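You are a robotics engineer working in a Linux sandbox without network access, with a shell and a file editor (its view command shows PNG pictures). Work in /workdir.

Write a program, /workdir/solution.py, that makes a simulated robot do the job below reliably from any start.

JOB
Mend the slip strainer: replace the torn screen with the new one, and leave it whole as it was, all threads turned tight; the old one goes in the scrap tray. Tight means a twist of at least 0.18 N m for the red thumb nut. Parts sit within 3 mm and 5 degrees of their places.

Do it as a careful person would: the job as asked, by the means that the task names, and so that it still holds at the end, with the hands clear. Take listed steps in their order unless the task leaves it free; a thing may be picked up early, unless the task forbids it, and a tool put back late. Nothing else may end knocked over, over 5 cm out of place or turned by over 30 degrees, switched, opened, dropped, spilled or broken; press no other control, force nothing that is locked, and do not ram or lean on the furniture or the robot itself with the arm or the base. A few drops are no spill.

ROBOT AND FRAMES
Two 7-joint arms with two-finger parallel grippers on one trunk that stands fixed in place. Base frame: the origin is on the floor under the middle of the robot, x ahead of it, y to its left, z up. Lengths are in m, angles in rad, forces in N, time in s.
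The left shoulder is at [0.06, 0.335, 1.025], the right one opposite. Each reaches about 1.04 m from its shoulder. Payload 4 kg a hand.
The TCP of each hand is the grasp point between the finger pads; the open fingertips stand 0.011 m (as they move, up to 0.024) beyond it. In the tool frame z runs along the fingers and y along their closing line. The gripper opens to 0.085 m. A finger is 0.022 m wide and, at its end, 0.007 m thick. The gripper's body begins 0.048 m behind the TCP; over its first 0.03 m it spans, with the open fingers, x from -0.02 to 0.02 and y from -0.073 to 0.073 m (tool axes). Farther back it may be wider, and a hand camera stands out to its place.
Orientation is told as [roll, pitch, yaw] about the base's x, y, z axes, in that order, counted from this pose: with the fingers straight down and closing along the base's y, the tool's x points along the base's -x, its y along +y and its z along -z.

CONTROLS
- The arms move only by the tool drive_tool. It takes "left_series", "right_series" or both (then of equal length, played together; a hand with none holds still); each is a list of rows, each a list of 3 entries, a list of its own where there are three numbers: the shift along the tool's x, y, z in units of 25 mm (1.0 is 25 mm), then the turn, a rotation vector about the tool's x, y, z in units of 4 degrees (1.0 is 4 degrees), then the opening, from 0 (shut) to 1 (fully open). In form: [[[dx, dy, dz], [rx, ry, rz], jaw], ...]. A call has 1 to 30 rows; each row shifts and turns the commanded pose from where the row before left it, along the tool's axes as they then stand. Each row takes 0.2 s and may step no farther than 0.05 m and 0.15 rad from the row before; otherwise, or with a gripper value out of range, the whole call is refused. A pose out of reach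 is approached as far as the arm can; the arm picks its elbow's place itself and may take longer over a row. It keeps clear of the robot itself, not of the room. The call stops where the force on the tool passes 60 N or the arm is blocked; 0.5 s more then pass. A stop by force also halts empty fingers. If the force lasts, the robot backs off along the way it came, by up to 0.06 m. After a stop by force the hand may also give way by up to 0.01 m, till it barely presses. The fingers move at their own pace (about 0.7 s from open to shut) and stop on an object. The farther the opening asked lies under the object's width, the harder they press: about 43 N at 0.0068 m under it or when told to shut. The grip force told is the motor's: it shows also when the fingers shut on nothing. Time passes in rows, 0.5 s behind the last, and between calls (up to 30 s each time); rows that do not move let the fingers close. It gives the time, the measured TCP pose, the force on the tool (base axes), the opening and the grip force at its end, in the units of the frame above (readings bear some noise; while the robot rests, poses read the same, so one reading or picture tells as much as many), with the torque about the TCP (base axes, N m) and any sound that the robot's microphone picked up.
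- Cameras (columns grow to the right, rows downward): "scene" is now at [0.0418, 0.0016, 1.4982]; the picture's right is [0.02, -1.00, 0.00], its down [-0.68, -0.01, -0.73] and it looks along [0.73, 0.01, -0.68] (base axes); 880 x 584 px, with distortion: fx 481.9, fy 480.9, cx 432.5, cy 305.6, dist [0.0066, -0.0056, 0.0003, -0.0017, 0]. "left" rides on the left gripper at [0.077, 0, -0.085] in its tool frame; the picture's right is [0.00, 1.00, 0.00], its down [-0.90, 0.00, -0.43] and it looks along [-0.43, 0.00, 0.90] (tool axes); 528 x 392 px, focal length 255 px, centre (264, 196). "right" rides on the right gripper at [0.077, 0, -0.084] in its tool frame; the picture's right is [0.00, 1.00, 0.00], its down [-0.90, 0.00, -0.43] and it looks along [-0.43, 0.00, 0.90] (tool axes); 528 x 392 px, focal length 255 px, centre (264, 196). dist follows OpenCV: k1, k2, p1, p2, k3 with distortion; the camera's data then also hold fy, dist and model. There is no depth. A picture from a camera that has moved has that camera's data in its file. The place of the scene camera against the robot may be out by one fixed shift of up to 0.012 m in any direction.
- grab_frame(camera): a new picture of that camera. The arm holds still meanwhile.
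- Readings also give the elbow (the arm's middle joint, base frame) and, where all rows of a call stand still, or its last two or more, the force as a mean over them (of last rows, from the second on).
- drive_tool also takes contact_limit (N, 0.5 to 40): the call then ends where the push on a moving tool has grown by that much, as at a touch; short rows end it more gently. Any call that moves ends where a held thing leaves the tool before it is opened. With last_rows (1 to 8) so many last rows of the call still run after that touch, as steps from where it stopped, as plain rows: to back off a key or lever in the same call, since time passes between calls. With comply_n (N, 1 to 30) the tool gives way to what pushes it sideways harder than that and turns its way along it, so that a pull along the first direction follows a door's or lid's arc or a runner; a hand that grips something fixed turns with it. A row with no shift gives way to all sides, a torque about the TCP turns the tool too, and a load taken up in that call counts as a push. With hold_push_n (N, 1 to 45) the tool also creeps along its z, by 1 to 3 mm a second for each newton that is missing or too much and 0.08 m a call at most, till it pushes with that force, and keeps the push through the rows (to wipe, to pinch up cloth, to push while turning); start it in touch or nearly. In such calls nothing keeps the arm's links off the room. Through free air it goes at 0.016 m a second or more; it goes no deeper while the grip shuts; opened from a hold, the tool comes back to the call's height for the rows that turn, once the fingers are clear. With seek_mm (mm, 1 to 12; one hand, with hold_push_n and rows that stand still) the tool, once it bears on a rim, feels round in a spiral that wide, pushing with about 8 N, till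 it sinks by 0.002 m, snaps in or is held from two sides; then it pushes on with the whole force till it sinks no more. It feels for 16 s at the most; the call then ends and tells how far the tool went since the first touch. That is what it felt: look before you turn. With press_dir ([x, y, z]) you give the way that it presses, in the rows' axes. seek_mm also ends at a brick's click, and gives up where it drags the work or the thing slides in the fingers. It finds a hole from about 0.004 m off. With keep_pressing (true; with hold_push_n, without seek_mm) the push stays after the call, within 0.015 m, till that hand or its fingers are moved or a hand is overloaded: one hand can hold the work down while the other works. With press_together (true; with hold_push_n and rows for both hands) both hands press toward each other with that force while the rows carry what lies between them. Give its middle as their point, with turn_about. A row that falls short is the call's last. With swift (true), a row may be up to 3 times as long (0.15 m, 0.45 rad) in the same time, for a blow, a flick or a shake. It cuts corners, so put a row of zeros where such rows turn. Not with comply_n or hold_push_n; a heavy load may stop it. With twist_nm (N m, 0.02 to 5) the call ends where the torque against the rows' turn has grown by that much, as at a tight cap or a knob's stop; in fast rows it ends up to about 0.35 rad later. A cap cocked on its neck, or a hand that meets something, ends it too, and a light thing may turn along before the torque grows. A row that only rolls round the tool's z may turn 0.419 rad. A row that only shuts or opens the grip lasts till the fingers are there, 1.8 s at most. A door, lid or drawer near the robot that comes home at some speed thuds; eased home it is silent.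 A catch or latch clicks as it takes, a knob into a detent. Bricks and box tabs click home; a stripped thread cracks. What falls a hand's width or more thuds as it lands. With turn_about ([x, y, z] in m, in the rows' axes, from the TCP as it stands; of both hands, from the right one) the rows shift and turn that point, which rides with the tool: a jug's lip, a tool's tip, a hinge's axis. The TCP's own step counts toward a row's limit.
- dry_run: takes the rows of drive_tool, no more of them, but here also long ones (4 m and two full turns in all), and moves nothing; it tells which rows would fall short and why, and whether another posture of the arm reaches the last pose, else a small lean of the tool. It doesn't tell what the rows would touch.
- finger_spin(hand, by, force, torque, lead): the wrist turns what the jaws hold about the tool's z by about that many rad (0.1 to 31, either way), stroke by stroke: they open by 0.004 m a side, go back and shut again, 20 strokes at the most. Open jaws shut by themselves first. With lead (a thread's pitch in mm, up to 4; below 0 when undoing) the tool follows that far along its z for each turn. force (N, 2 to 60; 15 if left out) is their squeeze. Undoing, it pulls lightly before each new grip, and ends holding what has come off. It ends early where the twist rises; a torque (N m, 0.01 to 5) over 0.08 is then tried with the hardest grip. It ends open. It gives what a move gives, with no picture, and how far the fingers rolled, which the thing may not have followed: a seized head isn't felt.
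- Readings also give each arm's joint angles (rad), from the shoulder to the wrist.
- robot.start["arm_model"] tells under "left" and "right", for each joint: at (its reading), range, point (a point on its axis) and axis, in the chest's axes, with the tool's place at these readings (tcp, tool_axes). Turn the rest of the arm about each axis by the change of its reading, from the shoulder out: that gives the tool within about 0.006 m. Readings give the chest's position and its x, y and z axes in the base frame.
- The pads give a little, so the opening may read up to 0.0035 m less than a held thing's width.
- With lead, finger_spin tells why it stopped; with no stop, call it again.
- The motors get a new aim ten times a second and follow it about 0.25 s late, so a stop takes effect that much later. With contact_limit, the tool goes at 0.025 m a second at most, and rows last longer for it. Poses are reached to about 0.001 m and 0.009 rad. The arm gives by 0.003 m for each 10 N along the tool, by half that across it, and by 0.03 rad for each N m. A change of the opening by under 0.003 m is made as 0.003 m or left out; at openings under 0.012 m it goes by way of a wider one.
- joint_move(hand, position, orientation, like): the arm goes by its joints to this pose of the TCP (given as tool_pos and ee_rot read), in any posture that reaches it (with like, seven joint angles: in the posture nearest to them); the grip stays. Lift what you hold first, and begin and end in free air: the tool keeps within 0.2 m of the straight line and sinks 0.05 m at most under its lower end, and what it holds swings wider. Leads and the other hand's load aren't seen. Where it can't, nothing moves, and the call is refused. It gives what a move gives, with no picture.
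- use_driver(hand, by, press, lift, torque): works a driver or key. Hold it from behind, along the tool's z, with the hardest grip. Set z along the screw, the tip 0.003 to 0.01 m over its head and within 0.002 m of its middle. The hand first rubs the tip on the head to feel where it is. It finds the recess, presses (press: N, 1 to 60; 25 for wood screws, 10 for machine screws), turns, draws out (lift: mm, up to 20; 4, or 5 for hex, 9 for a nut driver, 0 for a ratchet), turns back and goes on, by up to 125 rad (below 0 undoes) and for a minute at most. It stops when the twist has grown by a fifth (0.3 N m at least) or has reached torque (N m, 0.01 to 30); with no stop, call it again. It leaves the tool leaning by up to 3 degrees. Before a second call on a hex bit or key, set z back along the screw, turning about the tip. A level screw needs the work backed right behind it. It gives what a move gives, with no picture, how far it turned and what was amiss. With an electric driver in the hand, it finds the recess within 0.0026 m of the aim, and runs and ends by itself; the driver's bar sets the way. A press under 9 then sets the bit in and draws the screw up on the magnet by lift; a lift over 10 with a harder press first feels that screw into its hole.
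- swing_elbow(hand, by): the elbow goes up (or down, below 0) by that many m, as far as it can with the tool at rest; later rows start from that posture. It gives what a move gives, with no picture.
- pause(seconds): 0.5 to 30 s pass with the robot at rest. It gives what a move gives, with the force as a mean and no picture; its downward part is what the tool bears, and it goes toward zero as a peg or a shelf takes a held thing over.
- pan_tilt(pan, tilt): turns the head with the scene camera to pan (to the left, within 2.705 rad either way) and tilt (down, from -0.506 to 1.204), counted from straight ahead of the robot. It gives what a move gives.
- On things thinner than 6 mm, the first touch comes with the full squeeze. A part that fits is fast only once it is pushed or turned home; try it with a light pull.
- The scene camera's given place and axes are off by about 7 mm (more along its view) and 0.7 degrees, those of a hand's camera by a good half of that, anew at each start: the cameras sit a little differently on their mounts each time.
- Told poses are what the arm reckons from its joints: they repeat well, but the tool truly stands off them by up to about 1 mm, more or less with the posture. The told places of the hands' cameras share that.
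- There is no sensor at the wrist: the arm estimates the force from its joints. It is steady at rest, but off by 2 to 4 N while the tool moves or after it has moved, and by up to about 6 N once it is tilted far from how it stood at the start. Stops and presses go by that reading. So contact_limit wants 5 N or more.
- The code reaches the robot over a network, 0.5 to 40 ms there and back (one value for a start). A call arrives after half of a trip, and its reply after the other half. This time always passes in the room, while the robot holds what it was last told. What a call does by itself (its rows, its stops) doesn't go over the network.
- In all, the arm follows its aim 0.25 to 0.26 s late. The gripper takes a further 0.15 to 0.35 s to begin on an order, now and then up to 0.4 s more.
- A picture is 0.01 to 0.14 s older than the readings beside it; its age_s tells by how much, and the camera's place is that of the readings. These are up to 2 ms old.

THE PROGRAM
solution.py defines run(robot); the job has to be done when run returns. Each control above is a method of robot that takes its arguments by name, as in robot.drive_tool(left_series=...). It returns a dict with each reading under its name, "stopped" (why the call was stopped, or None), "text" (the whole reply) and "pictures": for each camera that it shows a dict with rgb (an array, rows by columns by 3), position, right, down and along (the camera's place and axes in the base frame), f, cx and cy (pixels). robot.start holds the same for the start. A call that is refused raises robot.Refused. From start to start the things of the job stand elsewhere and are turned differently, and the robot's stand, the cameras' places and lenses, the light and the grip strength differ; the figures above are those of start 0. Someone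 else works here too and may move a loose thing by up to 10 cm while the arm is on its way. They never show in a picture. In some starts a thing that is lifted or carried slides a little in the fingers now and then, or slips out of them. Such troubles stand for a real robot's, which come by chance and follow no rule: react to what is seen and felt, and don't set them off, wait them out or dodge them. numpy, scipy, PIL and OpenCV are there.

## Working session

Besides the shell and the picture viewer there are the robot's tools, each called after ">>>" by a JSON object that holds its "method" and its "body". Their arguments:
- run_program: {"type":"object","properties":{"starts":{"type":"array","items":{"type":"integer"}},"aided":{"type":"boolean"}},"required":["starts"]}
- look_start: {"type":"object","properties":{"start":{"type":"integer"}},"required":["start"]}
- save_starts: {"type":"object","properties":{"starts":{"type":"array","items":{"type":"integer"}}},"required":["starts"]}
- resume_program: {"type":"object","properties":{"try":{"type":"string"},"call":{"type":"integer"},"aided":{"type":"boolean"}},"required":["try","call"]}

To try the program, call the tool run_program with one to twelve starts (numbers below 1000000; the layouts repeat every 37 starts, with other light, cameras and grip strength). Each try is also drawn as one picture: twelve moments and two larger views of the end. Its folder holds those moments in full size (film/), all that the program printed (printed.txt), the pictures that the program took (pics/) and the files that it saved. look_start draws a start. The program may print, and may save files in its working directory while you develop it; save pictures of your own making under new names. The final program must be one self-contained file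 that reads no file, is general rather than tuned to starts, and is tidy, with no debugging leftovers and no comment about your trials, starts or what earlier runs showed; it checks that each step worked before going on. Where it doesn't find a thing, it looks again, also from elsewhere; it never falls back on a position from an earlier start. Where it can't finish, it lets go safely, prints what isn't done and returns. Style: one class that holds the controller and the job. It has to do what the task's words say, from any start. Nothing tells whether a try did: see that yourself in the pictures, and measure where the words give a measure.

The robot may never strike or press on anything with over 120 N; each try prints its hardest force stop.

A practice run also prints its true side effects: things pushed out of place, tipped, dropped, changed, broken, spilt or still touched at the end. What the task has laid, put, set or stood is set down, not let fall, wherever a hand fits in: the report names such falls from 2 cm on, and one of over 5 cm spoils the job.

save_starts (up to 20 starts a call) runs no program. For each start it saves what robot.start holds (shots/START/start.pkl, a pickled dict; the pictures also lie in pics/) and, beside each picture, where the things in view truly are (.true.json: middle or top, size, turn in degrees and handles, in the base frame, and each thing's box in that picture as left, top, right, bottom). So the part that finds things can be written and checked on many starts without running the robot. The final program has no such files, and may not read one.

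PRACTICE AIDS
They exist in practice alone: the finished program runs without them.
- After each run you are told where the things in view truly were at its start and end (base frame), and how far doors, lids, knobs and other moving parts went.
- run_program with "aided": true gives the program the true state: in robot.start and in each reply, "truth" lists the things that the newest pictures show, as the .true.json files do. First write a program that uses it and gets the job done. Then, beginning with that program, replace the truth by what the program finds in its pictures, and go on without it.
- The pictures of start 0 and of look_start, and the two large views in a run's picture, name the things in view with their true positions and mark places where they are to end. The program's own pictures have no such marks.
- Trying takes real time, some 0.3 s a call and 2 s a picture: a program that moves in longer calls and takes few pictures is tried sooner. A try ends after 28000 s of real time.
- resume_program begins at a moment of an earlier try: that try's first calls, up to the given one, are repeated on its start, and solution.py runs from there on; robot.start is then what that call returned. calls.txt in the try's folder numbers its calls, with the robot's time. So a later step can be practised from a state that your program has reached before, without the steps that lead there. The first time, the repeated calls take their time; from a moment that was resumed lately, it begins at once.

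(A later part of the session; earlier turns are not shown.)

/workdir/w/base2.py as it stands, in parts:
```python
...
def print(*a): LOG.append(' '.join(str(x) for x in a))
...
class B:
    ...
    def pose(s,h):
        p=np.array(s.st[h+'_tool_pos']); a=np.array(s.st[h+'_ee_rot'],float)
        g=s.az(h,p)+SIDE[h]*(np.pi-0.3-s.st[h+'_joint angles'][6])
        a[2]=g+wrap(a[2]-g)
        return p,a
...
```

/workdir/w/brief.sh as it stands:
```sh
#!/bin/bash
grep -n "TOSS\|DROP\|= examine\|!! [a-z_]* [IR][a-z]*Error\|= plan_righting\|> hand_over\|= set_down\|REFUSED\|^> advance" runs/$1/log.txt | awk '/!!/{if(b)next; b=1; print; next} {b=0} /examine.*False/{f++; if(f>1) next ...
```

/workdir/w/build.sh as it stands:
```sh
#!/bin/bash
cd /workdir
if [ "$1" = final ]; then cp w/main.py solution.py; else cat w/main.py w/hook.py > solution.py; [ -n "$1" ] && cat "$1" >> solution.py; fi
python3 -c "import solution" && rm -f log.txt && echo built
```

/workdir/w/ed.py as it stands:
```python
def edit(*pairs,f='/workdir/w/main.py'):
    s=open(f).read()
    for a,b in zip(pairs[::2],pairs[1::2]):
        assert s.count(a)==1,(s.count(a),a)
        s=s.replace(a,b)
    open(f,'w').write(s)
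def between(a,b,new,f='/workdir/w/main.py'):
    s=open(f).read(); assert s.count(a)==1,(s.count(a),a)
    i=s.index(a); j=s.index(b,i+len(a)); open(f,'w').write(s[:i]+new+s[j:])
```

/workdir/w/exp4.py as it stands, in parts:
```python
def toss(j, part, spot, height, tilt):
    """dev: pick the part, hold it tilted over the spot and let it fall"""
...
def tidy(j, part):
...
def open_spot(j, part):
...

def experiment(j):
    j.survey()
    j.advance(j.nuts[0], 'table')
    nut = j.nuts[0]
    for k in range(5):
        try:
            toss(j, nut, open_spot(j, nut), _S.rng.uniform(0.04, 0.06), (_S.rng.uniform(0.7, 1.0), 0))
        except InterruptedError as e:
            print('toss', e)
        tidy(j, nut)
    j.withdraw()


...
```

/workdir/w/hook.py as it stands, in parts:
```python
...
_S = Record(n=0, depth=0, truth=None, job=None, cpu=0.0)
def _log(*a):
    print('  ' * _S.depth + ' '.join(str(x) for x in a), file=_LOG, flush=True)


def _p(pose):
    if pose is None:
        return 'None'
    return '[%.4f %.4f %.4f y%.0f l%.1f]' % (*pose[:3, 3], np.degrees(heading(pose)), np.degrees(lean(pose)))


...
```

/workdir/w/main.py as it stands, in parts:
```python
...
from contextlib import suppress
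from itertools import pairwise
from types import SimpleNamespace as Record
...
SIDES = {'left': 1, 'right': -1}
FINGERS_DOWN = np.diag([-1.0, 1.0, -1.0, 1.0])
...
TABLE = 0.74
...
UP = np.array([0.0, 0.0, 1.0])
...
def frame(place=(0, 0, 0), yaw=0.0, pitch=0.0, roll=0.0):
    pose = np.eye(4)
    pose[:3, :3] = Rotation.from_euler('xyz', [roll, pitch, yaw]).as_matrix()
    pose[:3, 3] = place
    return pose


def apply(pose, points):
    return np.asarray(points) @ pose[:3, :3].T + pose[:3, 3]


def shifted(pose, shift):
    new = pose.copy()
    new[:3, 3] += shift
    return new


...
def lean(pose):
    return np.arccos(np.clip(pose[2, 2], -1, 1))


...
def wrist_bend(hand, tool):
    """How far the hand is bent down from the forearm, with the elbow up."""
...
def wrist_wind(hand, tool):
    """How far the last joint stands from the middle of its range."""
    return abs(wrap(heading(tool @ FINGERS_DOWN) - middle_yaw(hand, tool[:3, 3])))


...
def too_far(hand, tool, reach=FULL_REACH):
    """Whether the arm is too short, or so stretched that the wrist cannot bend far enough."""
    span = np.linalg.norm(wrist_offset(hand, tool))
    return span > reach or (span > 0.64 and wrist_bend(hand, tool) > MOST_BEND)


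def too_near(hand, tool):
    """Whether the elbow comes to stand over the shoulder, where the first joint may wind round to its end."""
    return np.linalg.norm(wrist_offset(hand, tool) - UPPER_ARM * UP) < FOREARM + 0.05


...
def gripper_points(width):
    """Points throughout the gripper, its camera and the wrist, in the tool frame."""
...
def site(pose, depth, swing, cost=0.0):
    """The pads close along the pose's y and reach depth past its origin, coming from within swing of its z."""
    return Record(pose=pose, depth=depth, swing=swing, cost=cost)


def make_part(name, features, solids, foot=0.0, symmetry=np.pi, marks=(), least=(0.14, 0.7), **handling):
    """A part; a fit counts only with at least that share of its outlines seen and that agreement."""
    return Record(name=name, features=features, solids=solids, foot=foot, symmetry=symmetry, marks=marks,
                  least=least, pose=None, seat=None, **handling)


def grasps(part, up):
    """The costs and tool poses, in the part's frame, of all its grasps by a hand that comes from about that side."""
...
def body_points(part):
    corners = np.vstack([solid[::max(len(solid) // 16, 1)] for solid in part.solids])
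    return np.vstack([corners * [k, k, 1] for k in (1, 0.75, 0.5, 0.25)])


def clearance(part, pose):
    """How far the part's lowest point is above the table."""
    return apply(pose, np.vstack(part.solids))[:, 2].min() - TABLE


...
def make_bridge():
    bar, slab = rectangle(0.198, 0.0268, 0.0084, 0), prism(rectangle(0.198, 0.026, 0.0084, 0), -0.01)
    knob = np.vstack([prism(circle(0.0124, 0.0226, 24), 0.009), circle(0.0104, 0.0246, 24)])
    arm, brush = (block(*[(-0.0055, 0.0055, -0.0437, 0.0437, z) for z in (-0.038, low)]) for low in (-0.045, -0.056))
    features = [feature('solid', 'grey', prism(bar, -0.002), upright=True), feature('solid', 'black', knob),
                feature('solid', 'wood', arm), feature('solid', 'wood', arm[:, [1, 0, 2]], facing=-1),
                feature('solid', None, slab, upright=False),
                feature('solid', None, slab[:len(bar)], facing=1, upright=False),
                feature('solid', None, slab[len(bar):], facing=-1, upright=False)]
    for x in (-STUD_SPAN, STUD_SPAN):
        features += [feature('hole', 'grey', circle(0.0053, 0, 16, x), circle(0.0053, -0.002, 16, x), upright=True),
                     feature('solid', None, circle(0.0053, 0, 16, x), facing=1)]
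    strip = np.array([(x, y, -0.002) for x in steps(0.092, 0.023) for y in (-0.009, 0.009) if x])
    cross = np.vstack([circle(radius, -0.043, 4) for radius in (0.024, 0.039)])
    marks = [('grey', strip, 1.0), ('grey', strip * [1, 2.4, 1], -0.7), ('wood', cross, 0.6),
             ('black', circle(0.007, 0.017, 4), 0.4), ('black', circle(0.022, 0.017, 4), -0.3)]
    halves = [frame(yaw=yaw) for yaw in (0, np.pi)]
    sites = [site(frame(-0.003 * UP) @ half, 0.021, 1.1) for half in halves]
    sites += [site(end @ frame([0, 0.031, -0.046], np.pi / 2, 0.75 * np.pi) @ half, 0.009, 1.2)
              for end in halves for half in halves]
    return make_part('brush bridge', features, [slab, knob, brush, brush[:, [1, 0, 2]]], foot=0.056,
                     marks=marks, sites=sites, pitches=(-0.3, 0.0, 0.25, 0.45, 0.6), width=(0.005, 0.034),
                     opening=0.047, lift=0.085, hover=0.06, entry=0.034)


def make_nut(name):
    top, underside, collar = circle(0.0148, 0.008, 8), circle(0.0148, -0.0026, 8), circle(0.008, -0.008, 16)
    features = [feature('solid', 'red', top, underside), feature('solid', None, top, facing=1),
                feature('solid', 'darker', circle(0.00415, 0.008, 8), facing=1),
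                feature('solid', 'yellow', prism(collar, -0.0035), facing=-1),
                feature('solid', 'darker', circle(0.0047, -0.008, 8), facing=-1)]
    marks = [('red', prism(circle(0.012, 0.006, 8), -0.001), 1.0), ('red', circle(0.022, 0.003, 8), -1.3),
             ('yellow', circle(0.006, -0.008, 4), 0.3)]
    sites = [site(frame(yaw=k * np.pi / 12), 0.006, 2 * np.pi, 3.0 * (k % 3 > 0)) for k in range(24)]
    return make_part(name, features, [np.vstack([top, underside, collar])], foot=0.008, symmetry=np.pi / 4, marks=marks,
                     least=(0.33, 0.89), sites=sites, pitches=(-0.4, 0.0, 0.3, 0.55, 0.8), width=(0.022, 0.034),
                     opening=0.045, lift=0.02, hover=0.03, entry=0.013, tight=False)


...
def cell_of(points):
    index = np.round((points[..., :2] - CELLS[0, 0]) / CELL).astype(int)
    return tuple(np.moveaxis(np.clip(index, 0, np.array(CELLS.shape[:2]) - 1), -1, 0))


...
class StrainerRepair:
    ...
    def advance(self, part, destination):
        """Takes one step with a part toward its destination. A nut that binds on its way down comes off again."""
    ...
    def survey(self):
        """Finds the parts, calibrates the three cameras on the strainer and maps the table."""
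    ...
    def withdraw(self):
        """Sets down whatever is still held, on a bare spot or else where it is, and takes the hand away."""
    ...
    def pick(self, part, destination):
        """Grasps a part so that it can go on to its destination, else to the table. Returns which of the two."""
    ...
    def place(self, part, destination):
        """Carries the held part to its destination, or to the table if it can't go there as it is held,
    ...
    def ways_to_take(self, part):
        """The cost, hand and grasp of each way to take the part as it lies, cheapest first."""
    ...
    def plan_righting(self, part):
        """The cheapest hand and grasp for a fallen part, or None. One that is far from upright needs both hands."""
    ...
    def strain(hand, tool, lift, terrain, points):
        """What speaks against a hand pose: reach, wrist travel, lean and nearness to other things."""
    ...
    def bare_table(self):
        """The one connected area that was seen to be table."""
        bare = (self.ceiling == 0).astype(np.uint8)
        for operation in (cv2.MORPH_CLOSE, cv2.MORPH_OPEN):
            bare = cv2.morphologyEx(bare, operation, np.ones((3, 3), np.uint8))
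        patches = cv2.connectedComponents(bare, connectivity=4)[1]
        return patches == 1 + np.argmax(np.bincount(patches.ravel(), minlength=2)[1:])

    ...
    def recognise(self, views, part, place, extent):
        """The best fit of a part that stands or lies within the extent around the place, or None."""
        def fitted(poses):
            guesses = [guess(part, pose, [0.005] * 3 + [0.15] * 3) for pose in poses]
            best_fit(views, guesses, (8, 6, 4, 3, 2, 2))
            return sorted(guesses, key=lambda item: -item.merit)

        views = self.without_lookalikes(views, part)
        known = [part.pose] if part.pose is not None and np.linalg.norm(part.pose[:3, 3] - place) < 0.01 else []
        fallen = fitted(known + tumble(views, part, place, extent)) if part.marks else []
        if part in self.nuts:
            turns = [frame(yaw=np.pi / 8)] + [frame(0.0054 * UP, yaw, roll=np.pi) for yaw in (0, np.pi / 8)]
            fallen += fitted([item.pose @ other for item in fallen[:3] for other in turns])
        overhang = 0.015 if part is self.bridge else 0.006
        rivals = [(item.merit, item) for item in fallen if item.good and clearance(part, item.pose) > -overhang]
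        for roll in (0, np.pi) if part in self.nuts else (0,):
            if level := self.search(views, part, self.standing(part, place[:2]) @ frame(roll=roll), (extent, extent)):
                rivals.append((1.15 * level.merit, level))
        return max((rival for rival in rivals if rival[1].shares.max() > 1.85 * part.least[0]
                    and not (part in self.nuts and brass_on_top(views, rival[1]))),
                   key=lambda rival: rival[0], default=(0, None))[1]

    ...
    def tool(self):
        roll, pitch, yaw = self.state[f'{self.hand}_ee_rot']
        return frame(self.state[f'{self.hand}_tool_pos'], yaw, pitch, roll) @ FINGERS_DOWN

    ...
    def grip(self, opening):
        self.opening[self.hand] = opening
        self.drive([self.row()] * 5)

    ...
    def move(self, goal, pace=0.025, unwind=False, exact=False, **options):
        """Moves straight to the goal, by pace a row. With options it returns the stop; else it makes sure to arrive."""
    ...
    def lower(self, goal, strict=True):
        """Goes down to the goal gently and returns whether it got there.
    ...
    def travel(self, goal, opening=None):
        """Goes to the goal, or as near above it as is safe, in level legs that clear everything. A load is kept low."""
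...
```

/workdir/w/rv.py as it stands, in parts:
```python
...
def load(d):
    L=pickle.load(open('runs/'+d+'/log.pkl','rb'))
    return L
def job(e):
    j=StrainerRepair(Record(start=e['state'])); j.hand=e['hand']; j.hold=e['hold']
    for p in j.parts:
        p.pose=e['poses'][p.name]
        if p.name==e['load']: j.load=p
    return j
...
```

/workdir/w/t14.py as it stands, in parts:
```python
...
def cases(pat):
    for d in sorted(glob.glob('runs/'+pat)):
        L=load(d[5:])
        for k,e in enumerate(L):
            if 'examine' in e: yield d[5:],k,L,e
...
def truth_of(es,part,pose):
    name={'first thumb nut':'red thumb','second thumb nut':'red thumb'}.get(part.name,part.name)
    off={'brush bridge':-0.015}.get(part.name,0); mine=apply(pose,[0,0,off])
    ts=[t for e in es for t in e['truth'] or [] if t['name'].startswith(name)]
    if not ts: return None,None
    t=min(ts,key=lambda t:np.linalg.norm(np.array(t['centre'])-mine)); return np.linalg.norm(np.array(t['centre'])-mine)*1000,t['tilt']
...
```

```bash
cd /workdir; cd w; python3 - <<'EOF'
from ed import *
edit('''marks=(), least=(0.14, 0.7), **handling):
    """A part; a fit counts only with at least that share of its outlines seen and that agreement."""''',
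'''marks=(), least=(0.14, 0.7, 0.26), **handling):
    """A part. A fit counts only with at least that share of its outlines seen and that agreement; to be recognised
    where it was not expected, the part has to show the last share in one of the views."""''',
'''                     marks=marks, sites=sites, pitches=(-0.3, 0.0, 0.25, 0.45, 0.6), width=(0.005, 0.034),
                     opening=0.047, lift=0.085, hover=0.06, entry=0.034)''',
'''                     marks=marks, least=(0.14, 0.7, 0.4), sites=sites, pitches=(-0.3, 0.0, 0.25, 0.45, 0.6),
                     width=(0.005, 0.034), opening=0.047, lift=0.085, hover=0.06, entry=0.034)''',
'''                     least=(0.33, 0.89), sites=sites, pitches=(-0.4, 0.0, 0.3, 0.55, 0.8), width=(0.022, 0.034),
                     opening=0.045, lift=0.02, hover=0.03, entry=0.013, tight=False)''',
'''                     least=(0.33, 0.89, 0.61), sites=sites, pitches=(-0.4, 0.0, 0.3, 0.55, 0.8), width=(0.022, 0.034),
                     opening=0.045, lift=0.02, hover=0.03, entry=0.013, tight=False)''',
'rival[1].shares.max() > 1.85 * part.least[0]','rival[1].shares.max() > part.least[2]')
EOF
cd ..; cat > w/t34.py <<'EOF'
from t14 import *
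for d,k in (('028_start1075',48),('028_start1078',49),('028_start1073',78)):
    L=load(d); e=L[k]; j=job(e); j.ceiling=pickle.load(open('runs/'+d+'/map.pkl','rb'))['ceiling']
    for p in j.parts: p.pose=e['after'][p.name]
    b=j.bridge; print(d,b.pose[:3,3],b.pose[2,:3].round(2),'stand',j.stand.pose[:3,3],'xaxis',b.pose[:3,0].round(2),'y',b.pose[:3,1].round(2))
    terrain,points=j.terrain(b),gripper_points(b.opening)
    for cost,g in grasps(b,b.pose[2,:3]):
        t=b.pose@g
        print('  ',g[:3,3].round(3),'lean %.2f'%lean(t@FINGERS_DOWN),'low %.3f'%(apply(t,points)[:,2].min()-TABLE),[(h[0],'wind %.2f bend %.2f far %d near %d s %.1f'%(wrist_wind(h,t),wrist_bend(h,t),too_far(h,t),too_near(h,shifted(t,b.lift*UP)),j.strain(h,t,b.lift,terrain,points))) for h in SIDES])
EOF
python3 w/t34.py; for s in 1075 1078 1073; do w/brief.sh 028_start$s | tail -n +7 | head -24; done
```

```text
028_start1075 [0.71   0.2554 0.8036] [ 0.52 -0.52  0.67] stand [0.6507 0.0951 0.74  ] xaxis [-0.21 -0.82  0.52] y [ 0.69 -0.51 -0.52]
   [0.002 0.    0.002] lean 0.62 low 0.029 [('l', 'wind 1.45 bend 2.23 far 1 near 0 s 30.0'), ('r', 'wind 0.01 bend 2.10 far 1 near 0 s 30.0')]
   [ 0.002  0.    -0.001] lean 0.55 low 0.029 [('l', 'wind 1.36 bend 2.13 far 1 near 0 s 30.0'), ('r', 'wind 0.10 bend 1.83 far 1 near 0 s 30.0')]
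   [ 0.004  0.    -0.   ] lean 0.59 low 0.029 [('l', 'wind 1.29 bend 2.07 far 1 near 0 s 30.0'), ('r', 'wind 0.17 bend 1.58 far 1 near 0 s 30.0')]
   [ 0.004 -0.    -0.   ] lean 0.62 low 0.029 [('l', 'wind 1.86 bend 2.06 far 1 near 0 s 30.0'), ('r', 'wind 2.96 bend 1.52 far 1 near 0 s 30.0')]
   [ 0.002 -0.    -0.001] lean 0.55 low 0.029 [('l', 'wind 1.78 bend 2.13 far 1 near 0 s 30.0'), ('r', 'wind 3.04 bend 1.83 far 1 near 0 s 30.0')]
   [ 0.002 -0.     0.001] lean 0.59 low 0.029 [('l', 'wind 1.71 bend 2.21 far 1 near 0 s 30.0'), ('r', 'wind 3.11 bend 2.06 far 1 near 0 s 30.0')]
   [ 0.001 -0.     0.002] lean 0.69 low 0.029 [('l', 'wind 1.65 bend 2.28 far 1 near 0 s 30.0'), ('r', 'wind 3.11 bend 2.22 far 1 near 0 s 30.0')]
   [ 0.    -0.     0.003] lean 0.79 low 0.029 [('l', 'wind 1.61 bend 2.33 far 1 near 0 s 30.0'), ('r', 'wind 3.07 bend 2.32 far 1 near 0 s 30.0')]
   [-0.   -0.05 -0.04] lean 0.79 low 0.026 [('l', 'wind 0.33 bend 0.08 far 0 near 0 s 30.0'), ('r', 'wind 1.17 bend 1.92 far 1 near 0 s 30.0')]
028_start1078 [0.7304 0.0905 0.8037] [-0.52 -0.52  0.68] stand [0.6324 0.0219 0.74  ] xaxis [ 0.28 -0.81 -0.52] y [ 0.65  0.56 -0.52]
   [-0.004  0.    -0.   ] lean 0.61 low 0.029 [('l', 'wind 3.01 bend 1.64 far 0 near 0 s 30.0'), ('r', 'wind 1.49 bend 2.14 far 1 near 0 s 30.0')]
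   [-0.002  0.    -0.001] lean 0.54 low 0.029 [('l', 'wind 2.93 bend 1.99 far 1 near 0 s 30.0'), ('r', 'wind 1.41 bend 2.16 far 1 near 0 s 30.0')]
   [-0.002  0.     0.001] lean 0.59 low 0.029 [('l', 'wind 2.86 bend 2.15 far 1 near 0 s 30.0'), ('r', 'wind 1.34 bend 2.18 far 1 near 0 s 30.0')]
   [-0.001  0.     0.002] lean 0.69 low 0.029 [('l', 'wind 2.80 bend 2.27 far 1 near 0 s 30.0'), ('r', 'wind 1.29 bend 2.22 far 1 near 0 s 30.0')]
   [-0.     0.     0.003] lean 0.79 low 0.029 [('l', 'wind 2.76 bend 2.35 far 1 near 0 s 30.0'), ('r', 'wind 1.24 bend 2.25 far 1 near 0 s 30.0')]
   [-0.002  0.     0.002] lean 0.61 low 0.029 [('l', 'wind 0.30 bend 2.18 far 1 near 0 s 30.0'), ('r', 'wind 1.81 bend 2.19 far 1 near 0 s 30.0')]
   [-0.002  0.    -0.001] lean 0.54 low 0.029 [('l', 'wind 0.21 bend 1.99 far 1 near 0 s 30.0'), ('r', 'wind 1.73 bend 2.16 far 1 near 0 s 30.0')]
   [-0.004  0.    -0.   ] lean 0.59 low 0.029 [('l', 'wind 0.15 bend 1.81 far 1 near 0 s 30.0'), ('r', 'wind 1.66 bend 2.14 far 1 near 0 s 30.0')]
   [-0.   -0.05 -0.04] lean 0.79 low 0.026 [('l', 'wind 0.87 bend 1.20 far 0 near 0 s 29.4'), ('r', 'wind 0.72 bend -0.04 far 0 near 0 s 30.0')]
028_start1073 [0.6825 0.1579 0.8053] [0.45 0.46 0.77] stand [0.5978 0.0458 0.74  ] xaxis [-0.49  0.74  0.45] y [-0.59 -0.67  0.46]
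   [0.001 0.    0.002] lean 0.55 low 0.032 [('l', 'wind 0.22 bend 2.14 far 1 near 0 s 30.0'), ('r', 'wind 1.76 bend 2.15 far 1 near 0 s 30.0')]
   [ 0.001  0.    -0.001] lean 0.47 low 0.032 [('l', 'wind 0.14 bend 1.71 far 0 near 0 s 30.0'), ('r', 'wind 1.69 bend 2.10 far 1 near 0 s 30.0')]
   [0.003 0.    0.   ] lean 0.53 low 0.032 [('l', 'wind 0.09 bend 1.20 far 0 near 0 s 2.2'), ('r', 'wind 1.63 bend 2.08 far 1 near 0 s 30.0')]
   [0.005 0.    0.   ] lean 0.64 low 0.032 [('l', 'wind 0.04 bend 0.85 far 0 near 0 s 2.7'), ('r', 'wind 1.59 bend 2.08 far 1 near 0 s 30.0')]
   [ 0.004 -0.     0.   ] lean 0.55 low 0.032 [('l', 'wind 3.07 bend 1.12 far 0 near 0 s 30.0'), ('r', 'wind 1.52 bend 2.08 far 1 near 0 s 30.0')]
   [ 0.001 -0.    -0.001] lean 0.47 low 0.032 [('l', 'wind 3.00 bend 1.71 far 0 near 0 s 30.0'), ('r', 'wind 1.45 bend 2.10 far 1 near 0 s 30.0')]
   [ 0.001 -0.     0.001] lean 0.53 low 0.032 [('l', 'wind 2.94 bend 2.11 far 1 near 0 s 30.0'), ('r', 'wind 1.39 bend 2.14 far 1 near 0 s 30.0')]
   [ 0.    -0.     0.002] lean 0.64 low 0.032 [('l', 'wind 2.89 bend 2.23 far 1 near 0 s 30.0'), ('r', 'wind 1.34 bend 2.18 far 1 near 0 s 30.0')]
   [-0.     0.     0.003] lean 0.75 low 0.032 [('l', 'wind 2.85 bend 2.32 far 1 near 0 s 30.0'), ('r', 'wind 1.30 bend 2.22 far 1 near 0 s 30.0')]
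329:TOSS brush bridge [0.6742 0.2732 0.8976 y100 l39.8]
343: = examine brush bridge True [0.7100 0.2556 0.8036 y65 l47.4] ERR [0.6, -0.2, 0.5] yaw -10.3 tilt 48 
356: = examine brush bridge True [0.7100 0.2554 0.8036 y-115 l47.6] ERR [0.6, -0.4, 0.5] yaw -10.3 tilt 48 
357:> advance brush bridge table
361: = plan_righting None 
362: !! pick  no hand can take the brush bridge where it lies
377: = examine brush bridge True [0.7099 0.2554 0.8039 y-115 l46.9] ERR [0.7, -0.5, 0.7] yaw -10.2 tilt 48 
389: = examine brush bridge True [0.7102 0.2551 0.8036 y-115 l47.5] ERR [0.8, -0.7, 0.5] yaw -10.4 tilt 48 
390:> advance brush bridge table
394: = plan_righting None 
395: !! pick  no hand can take the brush bridge where it lies
409: = examine brush bridge True [0.7099 0.2554 0.8038 y-115 l47.1] ERR [0.6, -0.4, 0.6] yaw -10.2 tilt 48 
422: = examine brush bridge True [0.7101 0.2554 0.8036 y-115 l47.6] ERR [0.7, -0.4, 0.5] yaw -10.4 tilt 48 
423:> advance brush bridge table
427: = plan_righting None 
428: !! pick  no hand can take the brush bridge where it lies
442: = examine brush bridge True [0.7100 0.2552 0.8037 y65 l47.2] ERR [0.7, -0.6, 0.6] yaw -10.3 tilt 48 
455: = examine brush bridge True [0.7101 0.2552 0.8034 y-115 l47.7] ERR [0.7, -0.5, 0.3] yaw -10.4 tilt 48 
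456:> advance brush bridge table
460: = plan_righting None 
461: !! pick  no hand can take the brush bridge where it lies
475: = examine brush bridge True [0.7100 0.2552 0.8036 y65 l47.5] ERR [0.6, -0.5, 0.5] yaw -10.4 tilt 48 
488: = examine brush bridge True [0.7099 0.2552 0.8035 y65 l47.6] ERR [0.5, -0.5, 0.4] yaw -10.3 tilt 48 
489:> advance brush bridge table
337:TOSS brush bridge [0.6602 0.1840 0.9210 y-86 l40.1]
352: = examine brush bridge True [0.7300 0.0909 0.8035 y-60 l47.7] ERR [-0.7, -0.3, 0.4] yaw 11.3 tilt 48 
365: = examine brush bridge True [0.7304 0.0905 0.8037 y-60 l47.0] ERR [-0.2, -0.6, 0.5] yaw 10.9 tilt 48 
366:> advance brush bridge table
370: = plan_righting left lean 1.25 
379: !! close_in  the left hand met something on its way down
394: = examine brush bridge True [0.7302 0.0905 0.8035 y-60 l47.5] ERR [-0.5, -0.7, 0.4] yaw 11.2 tilt 48 
407: = examine brush bridge True [0.7304 0.0907 0.8037 y-60 l47.2] ERR [-0.3, -0.4, 0.5] yaw 11.0 tilt 48 
408:> advance brush bridge table
412: = plan_righting None 
413: !! pick  no hand can take the brush bridge where it lies
427: = examine brush bridge True [0.7303 0.0905 0.8036 y-60 l47.3] ERR [-0.4, -0.6, 0.4] yaw 11.1 tilt 48 
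439: = examine brush bridge True [0.7302 0.0905 0.8037 y120 l47.1] ERR [-0.4, -0.6, 0.5] yaw 11.0 tilt 48 
440:> advance brush bridge table
444: = plan_righting None 
445: !! pick  no hand can take the brush bridge where it lies
459: = examine brush bridge True [0.7301 0.0907 0.8035 y-60 l47.4] ERR [-0.6, -0.5, 0.4] yaw 11.2 tilt 48 
471: = examine brush bridge True [0.7305 0.0906 0.8035 y-60 l47.3] ERR [-0.2, -0.6, 0.4] yaw 11.1 tilt 48 
472:> advance brush bridge table
476: = plan_righting None 
477: !! pick  no hand can take the brush bridge where it lies
491: = examine brush bridge True [0.7302 0.0906 0.8035 y-60 l47.6] ERR [-0.5, -0.6, 0.4] yaw 11.3 tilt 48 
504: = examine brush bridge True [0.7302 0.0907 0.8037 y-60 l47.1] ERR [-0.4, -0.4, 0.5] yaw 10.9 tilt 48 
505:> advance brush bridge table
331:TOSS brush bridge [0.6701 0.2360 0.8684 y-84 l35.7]
345: = examine brush bridge True [0.6846 0.1958 0.7960 y-86 l0.0] ERR [-0.4, -0.2, 0.0] yaw 0.1 tilt 0 
358: = examine brush bridge True [0.6846 0.1953 0.7960 y-86 l0.0] ERR [-0.4, -0.7, 0.0] yaw 0.2 tilt 0 
394:TOSS brush bridge [0.6574 0.2300 0.9579 y-84 l37.9]
409: = examine brush bridge True [0.6657 0.2179 0.7960 y-78 l0.0] ERR [-0.3, -0.1, 0.0] yaw 0.6 tilt 0 
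422: = examine brush bridge True [0.6656 0.2178 0.7960 y-78 l0.0] ERR [-0.4, -0.2, 0.0] yaw 0.7 tilt 0 
458:TOSS brush bridge [0.6697 0.2329 1.0147 y-83 l49.2]
473: = examine brush bridge True [0.6526 0.1997 0.7960 y-86 l0.0] ERR [-0.4, -0.3, 0.0] yaw 0.4 tilt 0 
487: = examine brush bridge True [0.6526 0.1996 0.7960 y-85 l0.0] ERR [-0.4, -0.4, 0.0] yaw 0.5 tilt 0 
522:TOSS brush bridge [0.6710 0.2342 1.0084 y-84 l42.6]
537: = examine brush bridge True [0.6822 0.1586 0.8054 y131 l39.9] ERR [-0.4, 0.2, -0.1] yaw 7.1 tilt 40 
550: = examine brush bridge True [0.6825 0.1579 0.8053 y131 l40.0] ERR [-0.1, -0.4, -0.2] yaw 7.2 tilt 40 
551:> advance brush bridge table
595: !! close_in  the brush bridge is not where it was
610: = examine brush bridge True [0.6456 0.1747 0.8009 y-46 l9.1] ERR [-0.5, 0.4, 0.1] yaw -0.1 tilt 9 
622: = examine brush bridge True [0.6455 0.1751 0.8010 y134 l9.0] ERR [-0.7, 0.8, 0.2] yaw -0.0 tilt 9 
623:> advance brush bridge table
681: = set_down True 
```

```bash
cd /workdir; cat > w/t35.py <<'EOF'
from t14 import *
seen=set()
for d,k,L,e in cases('02[08]*'):
    p=e['after'].get('brush bridge')
    if p is None or e['examine']['part']!='brush bridge' or lean(p)<0.08: continue
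    err,t=truth_of(L[k-2:k+1],job(e).bridge,p)
    if err is None or err>5: continue
    key=(d,t)
    if key in seen: continue
    seen.add(key); print(d,k,t,p[2,:3].round(2),p[2,3].round(3))
EOF
python3 w/t35.py
```

```text
020_start1002 35 82 [-0.01 -0.99  0.12] 0.862
020_start1027 36 83 [-0.7   0.71  0.1 ] 0.851
020_start1031 64 7 [-0.08  0.09  0.99] 0.8
020_start1032 96 117 [-0.12  0.87 -0.48] 0.763
028_start1071 45 6 [0.03 0.11 0.99] 0.8
028_start1072 53 6 [ 0.09 -0.02  1.  ] 0.8
028_start1072 72 10 [ 0.14 -0.1   0.98] 0.802
028_start1073 75 40 [0.45 0.46 0.77] 0.805
028_start1073 87 9 [ 0.11 -0.11  0.99] 0.801
028_start1074 51 125 [-0.05 -0.81 -0.58] 0.763
028_start1074 73 9 [0.11 0.12 0.99] 0.801
028_start1075 45 48 [-0.52  0.52  0.68] 0.804
028_start1076 75 98 [-0.27  0.95 -0.14] 0.778
028_start1077 66 83 [-0.38 -0.92  0.11] 0.788
028_start1078 46 48 [-0.52 -0.52  0.67] 0.803
```

```bash
cd /workdir; cat > w/t36.py <<'EOF'
from t14 import *
from collections import defaultdict
from multiprocessing import Pool
UPS={'48':(0.52,0.52,0.67),'117':(0.05,0.88,-0.46),'125':(0.05,0.81,-0.58),'98':(0.27,0.95,-0.14),'83':(0.38,0.92,0.11),'29':(0.48,0.0,0.87),'160':(0.3,0.1,-0.95)}
def one(d):
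    rng=np.random.default_rng(1); L=load(d[5:]); out=[]
    e=[e for e in L if e['load']=='brush bridge'][3]; j=job(e); j.load=None; j.mounted=[j.torn]; j.ceiling=pickle.load(open(d+'/map.pkl','rb'))['ceiling']
    b=j.bridge; goal=[e for e in L if e['load']=='torn screen'][0]['poses']['brush bridge']; terr=j.terrain(b)[0]; bare=j.bare_table()
    for name,up in UPS.items():
        n=0
        for _ in range(400):
            u=np.array(up)*[rng.choice([-1,1]),rng.choice([-1,1]),1]
            pose=frame(yaw=rng.uniform(0,7)); pose[:3,:3]=pose[:3,:3]@Rotation.align_vectors([UP],[u])[0].as_matrix()
            pose[:3,3]=goal[:3,3]+np.r_[rng.normal(size=2)*0.05,0]; pose=shifted(pose,-clearance(b,pose)*UP)
            pts=apply(pose,body_points(b))
            if (terr[cell_of(pts)]>np.maximum(pts[:,2],TABLE+0.001)).any() or not bare[cell_of(pts)].all(): continue
            b.pose=pose; ways=j.ways_to_take(b)
            p=j.plan_righting(b) if ways else None
            out.append((name,ways[0][0] if ways else 99,p.cost if p else 99,p and tuple(np.abs(p.grasp[:3,3]).round(2))))
            n+=1
            if n==12: break
    return out
with Pool(2) as p: R=sum(p.map(one,sorted(glob.glob('runs/027_*'))),[])
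for name in UPS:
    c=np.array([r[1:3] for r in R if r[0]==name])
    print(name,len(c),'none %.2f'%(c[:,0]>90).mean(),'>12: %.2f'%(c[:,0]>12).mean(),'righting>20 %.2f'%(c[:,1]>20).mean(),'median',np.median(c,axis=0).round(1))
EOF
time python3 w/t36.py
```

```text
48 144 none 0.11 >12: 0.44 righting>20 0.28 median [ 7.1 10.1]
117 144 none 0.08 >12: 0.15 righting>20 0.14 median [0.8 0.8]
125 141 none 0.09 >12: 0.18 righting>20 0.14 median [0.8 0.9]
98 144 none 0.12 >12: 0.22 righting>20 0.16 median [1.7 1.7]
83 144 none 0.15 >12: 0.30 righting>20 0.22 median [2.1 2.3]
29 144 none 0.05 >12: 0.12 righting>20 0.09 median [0.9 3.9]
160 144 none 0.17 >12: 0.24 righting>20 0.20 median [1.4 1.4]
real	0m26.454s
user	0m48.864s
sys	0m0.639s
```

```bash
cd /workdir/w; python3 - <<'EOF'
from ed import *
edit('''    sites += [site(end @ frame([0, 0.031, -0.046], np.pi / 2, 0.75 * np.pi) @ half, 0.009, 1.2)
              for end in halves for half in halves]
''','''    for end, half in product(halves, halves):
        sites += [site(end @ frame([0, 0.031, -0.046], np.pi / 2, 0.75 * np.pi) @ half, 0.009, 1.2),
                  site(end @ frame([0.06, 0, -0.005], np.pi / 2, roll=np.pi / 2) @ half, 0.013, 1.8, 3.0)]
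''','from itertools import pairwise','from itertools import pairwise, product')
EOF
cd ..; python3 w/t36.py; python3 w/t34.py | cut -c1-150
```

```text
48 144 none 0.00 >12: 0.17 righting>20 0.10 median [6.3 6.9]
117 144 none 0.02 >12: 0.14 righting>20 0.11 median [0.8 0.8]
125 141 none 0.04 >12: 0.17 righting>20 0.11 median [0.8 0.9]
98 144 none 0.01 >12: 0.04 righting>20 0.03 median [1.7 1.7]
83 144 none 0.01 >12: 0.08 righting>20 0.01 median [2.1 2.3]
29 144 none 0.05 >12: 0.12 righting>20 0.09 median [0.9 3.9]
160 144 none 0.17 >12: 0.24 righting>20 0.20 median [1.4 1.4]
028_start1075 [0.71   0.2554 0.8036] [ 0.52 -0.52  0.67] stand [0.6507 0.0951 0.74  ] xaxis [-0.21 -0.82  0.52] y [ 0.69 -0.51 -0.52]
   [0.002 0.    0.002] lean 0.62 low 0.029 [('l', 'wind 1.45 bend 2.23 far 1 near 0 s 30.0'), ('r', 'wind 0.01 bend 2.10 far 1 near 0 s 30.0')]
   [ 0.002  0.    -0.001] lean 0.55 low 0.029 [('l', 'wind 1.36 bend 2.13 far 1 near 0 s 30.0'), ('r', 'wind 0.10 bend 1.83 far 1 near 0 s 30.0')]
   [ 0.004  0.    -0.   ] lean 0.59 low 0.029 [('l', 'wind 1.29 bend 2.07 far 1 near 0 s 30.0'), ('r', 'wind 0.17 bend 1.58 far 1 near 0 s 30.0')]
   [ 0.004 -0.    -0.   ] lean 0.62 low 0.029 [('l', 'wind 1.86 bend 2.06 far 1 near 0 s 30.0'), ('r', 'wind 2.96 bend 1.52 far 1 near 0 s 30.0')]
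   [ 0.002 -0.    -0.001] lean 0.55 low 0.029 [('l', 'wind 1.78 bend 2.13 far 1 near 0 s 30.0'), ('r', 'wind 3.04 bend 1.83 far 1 near 0 s 30.0')]
   [ 0.002 -0.     0.001] lean 0.59 low 0.029 [('l', 'wind 1.71 bend 2.21 far 1 near 0 s 30.0'), ('r', 'wind 3.11 bend 2.06 far 1 near 0 s 30.0')]
   [ 0.001 -0.     0.002] lean 0.69 low 0.029 [('l', 'wind 1.65 bend 2.28 far 1 near 0 s 30.0'), ('r', 'wind 3.11 bend 2.22 far 1 near 0 s 30.0')]
   [ 0.    -0.     0.003] lean 0.79 low 0.029 [('l', 'wind 1.61 bend 2.33 far 1 near 0 s 30.0'), ('r', 'wind 3.07 bend 2.32 far 1 near 0 s 30.0')]
   [ 0.066 -0.012 -0.005] lean 0.79 low 0.062 [('l', 'wind 2.31 bend -0.31 far 0 near 0 s 30.0'), ('r', 'wind 0.79 bend 0.74 far 0 near 0 s 21.8')]
   [ 0.067 -0.007 -0.005] lean 0.74 low 0.062 [('l', 'wind 2.43 bend 0.05 far 0 near 0 s 30.0'), ('r', 'wind 0.91 bend 0.34 far 0 near 0 s 25.7')]
   [ 0.071 -0.007 -0.005] lean 0.77 low 0.062 [('l', 'wind 2.53 bend 0.46 far 0 near 0 s 30.0'), ('r', 'wind 1.01 bend 0.16 far 0 near 0 s 30.0')]
   [ 0.074 -0.005 -0.005] lean 0.84 low 0.062 [('l', 'wind 2.62 bend 0.86 far 0 near 0 s 30.0'), ('r', 'wind 1.10 bend 0.08 far 0 near 0 s 30.0')]
   [ 0.075 -0.003 -0.005] lean 0.92 low 0.062 [('l', 'wind 2.68 bend 1.20 far 0 near 0 s 30.0'), ('r', 'wind 1.16 bend 0.06 far 0 near 0 s 30.0')]
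   [ 0.072 -0.006 -0.005] lean 0.79 low 0.062 [('l', 'wind 0.59 bend 0.55 far 0 near 0 s 26.9'), ('r', 'wind 2.11 bend 0.13 far 0 near 0 s 30.0')]
   [ 0.067 -0.007 -0.005] lean 0.74 low 0.062 [('l', 'wind 0.71 bend 0.05 far 0 near 0 s 30.0'), ('r', 'wind 2.23 bend 0.34 far 0 near 0 s 27.0')]
   [ 0.067 -0.011 -0.005] lean 0.77 low 0.062 [('l', 'wind 0.81 bend -0.26 far 0 near 0 s 30.0'), ('r', 'wind 2.33 bend 0.65 far 0 near 0 s 24.1')]
   [ 0.065 -0.014 -0.005] lean 0.84 low 0.062 [('l', 'wind 0.90 bend -0.44 far 0 near 0 s 30.0'), ('r', 'wind 2.41 bend 1.09 far 0 near 0 s 30.0')]
   [ 0.063 -0.015 -0.005] lean 0.92 low 0.062 [('l', 'wind 0.96 bend -0.53 far 0 near 0 s 30.0'), ('r', 'wind 2.48 bend 1.44 far 1 near 0 s 30.0')]
   [-0.   -0.05 -0.04] lean 0.79 low 0.026 [('l', 'wind 0.33 bend 0.08 far 0 near 0 s 30.0'), ('r', 'wind 1.17 bend 1.92 far 1 near 0 s 30.0')]
   [-0.057 -0.015 -0.005] lean 0.92 low -0.001 [('l', 'wind 1.12 bend -0.52 far 0 near 0 s 30.0'), ('r', 'wind 2.54 bend 1.41 far 1 near 0 s 30.0')]
028_start1078 [0.7304 0.0905 0.8037] [-0.52 -0.52  0.68] stand [0.6324 0.0219 0.74  ] xaxis [ 0.28 -0.81 -0.52] y [ 0.65  0.56 -0.52]
   [-0.004  0.    -0.   ] lean 0.61 low 0.029 [('l', 'wind 3.01 bend 1.64 far 0 near 0 s 30.0'), ('r', 'wind 1.49 bend 2.14 far 1 near 0 s 30.0')]
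   [-0.002  0.    -0.001] lean 0.54 low 0.029 [('l', 'wind 2.93 bend 1.99 far 1 near 0 s 30.0'), ('r', 'wind 1.41 bend 2.16 far 1 near 0 s 30.0')]
   [-0.002  0.     0.001] lean 0.59 low 0.029 [('l', 'wind 2.86 bend 2.15 far 1 near 0 s 30.0'), ('r', 'wind 1.34 bend 2.18 far 1 near 0 s 30.0')]
   [-0.001  0.     0.002] lean 0.69 low 0.029 [('l', 'wind 2.80 bend 2.27 far 1 near 0 s 30.0'), ('r', 'wind 1.29 bend 2.22 far 1 near 0 s 30.0')]
   [-0.     0.     0.003] lean 0.79 low 0.029 [('l', 'wind 2.76 bend 2.35 far 1 near 0 s 30.0'), ('r', 'wind 1.24 bend 2.25 far 1 near 0 s 30.0')]
   [-0.002  0.     0.002] lean 0.61 low 0.029 [('l', 'wind 0.30 bend 2.18 far 1 near 0 s 30.0'), ('r', 'wind 1.81 bend 2.19 far 1 near 0 s 30.0')]
   [-0.002  0.    -0.001] lean 0.54 low 0.029 [('l', 'wind 0.21 bend 1.99 far 1 near 0 s 30.0'), ('r', 'wind 1.73 bend 2.16 far 1 near 0 s 30.0')]
   [-0.004  0.    -0.   ] lean 0.59 low 0.029 [('l', 'wind 0.15 bend 1.81 far 1 near 0 s 30.0'), ('r', 'wind 1.66 bend 2.14 far 1 near 0 s 30.0')]
   [ 0.057 -0.015 -0.005] lean 0.92 low -0.001 [('l', 'wind 2.26 bend 0.45 far 0 near 0 s 31.3'), ('r', 'wind 0.74 bend -0.39 far 0 near 0 s 30.0')]
   [-0.   -0.05 -0.04] lean 0.79 low 0.026 [('l', 'wind 0.87 bend 1.20 far 0 near 0 s 29.4'), ('r', 'wind 0.72 bend -0.04 far 0 near 0 s 30.0')]
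   [-0.072 -0.006 -0.005] lean 0.80 low 0.062 [('l', 'wind 1.77 bend -0.12 far 0 near 0 s 30.0'), ('r', 'wind 0.24 bend 1.66 far 1 near 0 s 30.0')]
   [-0.067 -0.007 -0.005] lean 0.75 low 0.062 [('l', 'wind 1.90 bend -0.17 far 0 near 0 s 30.0'), ('r', 'wind 0.37 bend 0.87 far 0 near 0 s 3.4')]
   [-0.067 -0.011 -0.005] lean 0.78 low 0.062 [('l', 'wind 2.00 bend -0.10 far 0 near 0 s 30.0'), ('r', 'wind 0.47 bend 0.33 far 0 near 0 s 14.1')]
   [-0.065 -0.014 -0.005] lean 0.85 low 0.062 [('l', 'wind 2.08 bend 0.04 far 0 near 0 s 30.0'), ('r', 'wind 0.55 bend 0.00 far 0 near 0 s 30.0')]
   [-0.063 -0.015 -0.005] lean 0.92 low 0.062 [('l', 'wind 2.15 bend 0.20 far 0 near 0 s 30.0'), ('r', 'wind 0.61 bend -0.21 far 0 near 0 s 30.0')]
   [-0.066 -0.012 -0.005] lean 0.80 low 0.062 [('l', 'wind 1.12 bend -0.08 far 0 near 0 s 30.0'), ('r', 'wind 2.66 bend 0.24 far 0 near 0 s 30.0')]
   [-0.067 -0.007 -0.005] lean 0.75 low 0.062 [('l', 'wind 1.25 bend -0.17 far 0 near 0 s 30.0'), ('r', 'wind 2.78 bend 0.87 far 0 near 0 s 30.0')]
   [-0.071 -0.007 -0.005] lean 0.78 low 0.062 [('l', 'wind 1.35 bend -0.14 far 0 near 0 s 30.0'), ('r', 'wind 2.88 bend 1.59 far 1 near 0 s 30.0')]
   [-0.074 -0.005 -0.005] lean 0.85 low 0.062 [('l', 'wind 1.44 bend -0.02 far 0 near 0 s 30.0'), ('r', 'wind 2.96 bend 1.86 far 1 near 0 s 30.0')]
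   [-0.075 -0.003 -0.005] lean 0.92 low 0.062 [('l', 'wind 1.50 bend 0.11 far 0 near 0 s 30.0'), ('r', 'wind 3.03 bend 2.06 far 1 near 0 s 30.0')]
028_start1073 [0.6825 0.1579 0.8053] [0.45 0.46 0.77] stand [0.5978 0.0458 0.74  ] xaxis [-0.49  0.74  0.45] y [-0.59 -0.67  0.46]
   [0.001 0.    0.002] lean 0.55 low 0.032 [('l', 'wind 0.22 bend 2.14 far 1 near 0 s 30.0'), ('r', 'wind 1.76 bend 2.15 far 1 near 0 s 30.0')]
   [ 0.001  0.    -0.001] lean 0.47 low 0.032 [('l', 'wind 0.14 bend 1.71 far 0 near 0 s 30.0'), ('r', 'wind 1.69 bend 2.10 far 1 near 0 s 30.0')]
   [0.003 0.    0.   ] lean 0.53 low 0.032 [('l', 'wind 0.09 bend 1.20 far 0 near 0 s 2.2'), ('r', 'wind 1.63 bend 2.08 far 1 near 0 s 30.0')]
   [0.005 0.    0.   ] lean 0.64 low 0.032 [('l', 'wind 0.04 bend 0.85 far 0 near 0 s 2.7'), ('r', 'wind 1.59 bend 2.08 far 1 near 0 s 30.0')]
   [ 0.004 -0.     0.   ] lean 0.55 low 0.032 [('l', 'wind 3.07 bend 1.12 far 0 near 0 s 30.0'), ('r', 'wind 1.52 bend 2.08 far 1 near 0 s 30.0')]
   [ 0.001 -0.    -0.001] lean 0.47 low 0.032 [('l', 'wind 3.00 bend 1.71 far 0 near 0 s 30.0'), ('r', 'wind 1.45 bend 2.10 far 1 near 0 s 30.0')]
   [ 0.001 -0.     0.001] lean 0.53 low 0.032 [('l', 'wind 2.94 bend 2.11 far 1 near 0 s 30.0'), ('r', 'wind 1.39 bend 2.14 far 1 near 0 s 30.0')]
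   [ 0.    -0.     0.002] lean 0.64 low 0.032 [('l', 'wind 2.89 bend 2.23 far 1 near 0 s 30.0'), ('r', 'wind 1.34 bend 2.18 far 1 near 0 s 30.0')]
   [-0.     0.     0.003] lean 0.75 low 0.032 [('l', 'wind 2.85 bend 2.32 far 1 near 0 s 30.0'), ('r', 'wind 1.30 bend 2.22 far 1 near 0 s 30.0')]
   [ 0.072  0.006 -0.005] lean 0.91 low 0.057 [('l', 'wind 1.88 bend -0.64 far 0 near 0 s 30.0'), ('r', 'wind 0.31 bend 1.50 far 1 near 0 s 30.0')]
   [ 0.067  0.007 -0.005] lean 0.87 low 0.058 [('l', 'wind 2.03 bend -0.59 far 0 near 0 s 30.0'), ('r', 'wind 0.46 bend 0.51 far 0 near 0 s 4.1')]
   [ 0.067  0.011 -0.005] lean 0.90 low 0.057 [('l', 'wind 2.15 bend -0.39 far 0 near 0 s 30.0'), ('r', 'wind 0.58 bend 0.04 far 0 near 0 s 30.0')]
   [ 0.065  0.014 -0.005] lean 0.95 low 0.057 [('l', 'wind 2.25 bend -0.13 far 0 near 0 s 30.0'), ('r', 'wind 0.68 bend -0.24 far 0 near 0 s 30.0')]
   [ 0.063  0.015 -0.005] lean 1.01 low 0.057 [('l', 'wind 2.33 bend 0.14 far 0 near 0 s 30.0'), ('r', 'wind 0.75 bend -0.41 far 0 near 0 s 30.0')]
   [ 0.066  0.012 -0.005] lean 0.91 low 0.057 [('l', 'wind 0.96 bend -0.34 far 0 near 0 s 30.0'), ('r', 'wind 2.54 bend -0.04 far 0 near 0 s 30.0')]
   [ 0.067  0.007 -0.005] lean 0.87 low 0.058 [('l', 'wind 1.11 bend -0.59 far 0 near 0 s 30.0'), ('r', 'wind 2.68 bend 0.51 far 0 near 0 s 30.0')]
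   [ 0.071  0.007 -0.005] lean 0.90 low 0.057 [('l', 'wind 1.23 bend -0.64 far 0 near 0 s 30.0'), ('r', 'wind 2.80 bend 1.24 far 0 near 0 s 30.0')]
   [ 0.074  0.005 -0.005] lean 0.95 low 0.057 [('l', 'wind 1.33 bend -0.58 far 0 near 0 s 30.0'), ('r', 'wind 2.90 bend 1.74 far 1 near 0 s 30.0')]
   [ 0.075  0.003 -0.005] lean 1.01 low 0.057 [('l', 'wind 1.41 bend -0.47 far 0 near 0 s 30.0'), ('r', 'wind 2.98 bend 1.98 far 1 near 0 s 30.0')]
   [-0.057  0.015 -0.005] lean 1.01 low 0.003 [('l', 'wind 2.44 bend 0.41 far 0 near 0 s 30.0'), ('r', 'wind 0.89 bend -0.53 far 0 near 0 s 30.0')]
```

```bash
cd /workdir; python3 - <<'EOF'
s=open('w/exp4.py').read()
s=s[:s.index('def experiment(j):')]
s+='''
def lay(j, part, up):
    """dev: lay the part down in a leaning rest pose"""
    j.pick(part, 'table')
    j.move(shifted(j.tool(), 0.03 * UP), pace=0.01)
    spot, grasp = open_spot(j, part), np.linalg.inv(j.hold)
    terrain, points = j.terrain(part), gripper_points(0.06)
    options = []
    for _ in range(300):
        u = np.array(up) * [_S.rng.choice([-1, 1]), _S.rng.choice([-1, 1]), 1]
        pose = frame([*(spot + _S.rng.normal(size=2) * 0.02), 0.8], _S.rng.uniform(0, 7))
        pose[:3, :3] = pose[:3, :3] @ Rotation.align_vectors([UP], [u])[0].as_matrix()
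        pose = shifted(pose, (0.002 - clearance(part, pose)) * UP)
        pts = apply(pose, body_points(part))
        if terrain[1][cell_of(pts)].max() < TABLE + 0.001 and j.bare_table()[cell_of(pts)].all() and j.strain(j.hand, pose @ grasp, 0.09, terrain, points) < 9:
            options.append(pose)
    if not options:
        j.place(part, 'table')
        return
    j.travel(shifted(options[0] @ grasp, 0.02 * UP))
    j.lower(options[0] @ grasp, strict=False)
    part.pose = j.tool() @ j.hold
    _log('TOSS', part.name, _p(part.pose))
    j.load = None
    j.grip(0.06)
    j.move(j.tool() @ frame(-0.07 * UP), pace=0.01)


def experiment(j):
    j.survey()
    for p in j.nuts + [j.bridge]:
        j.advance(p, 'table')
    for k in range(3):
        try:
            if k < 2:
                lay(j, j.bridge, (0.52, 0.52, 0.67))
            else:
                toss(j, j.bridge, open_spot(j, j.bridge), _S.rng.uniform(0.03, 0.06), (_S.rng.uniform(0.6, 0.9), _S.rng.uniform(-0.5, 0.5)))
        except InterruptedError as e:
            print('toss', e)
        for s in j.bridge.sites:
            if s.swing == 1.8:
                s.cost = -8
        tidy(j, j.bridge)
        for s in j.bridge.sites:
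            if s.swing == 1.8:
                s.cost = 3
    j.withdraw()
'''
open('w/exp7.py','w').write(s)
EOF
w/build.sh w/exp7.py
```

```text
built
```

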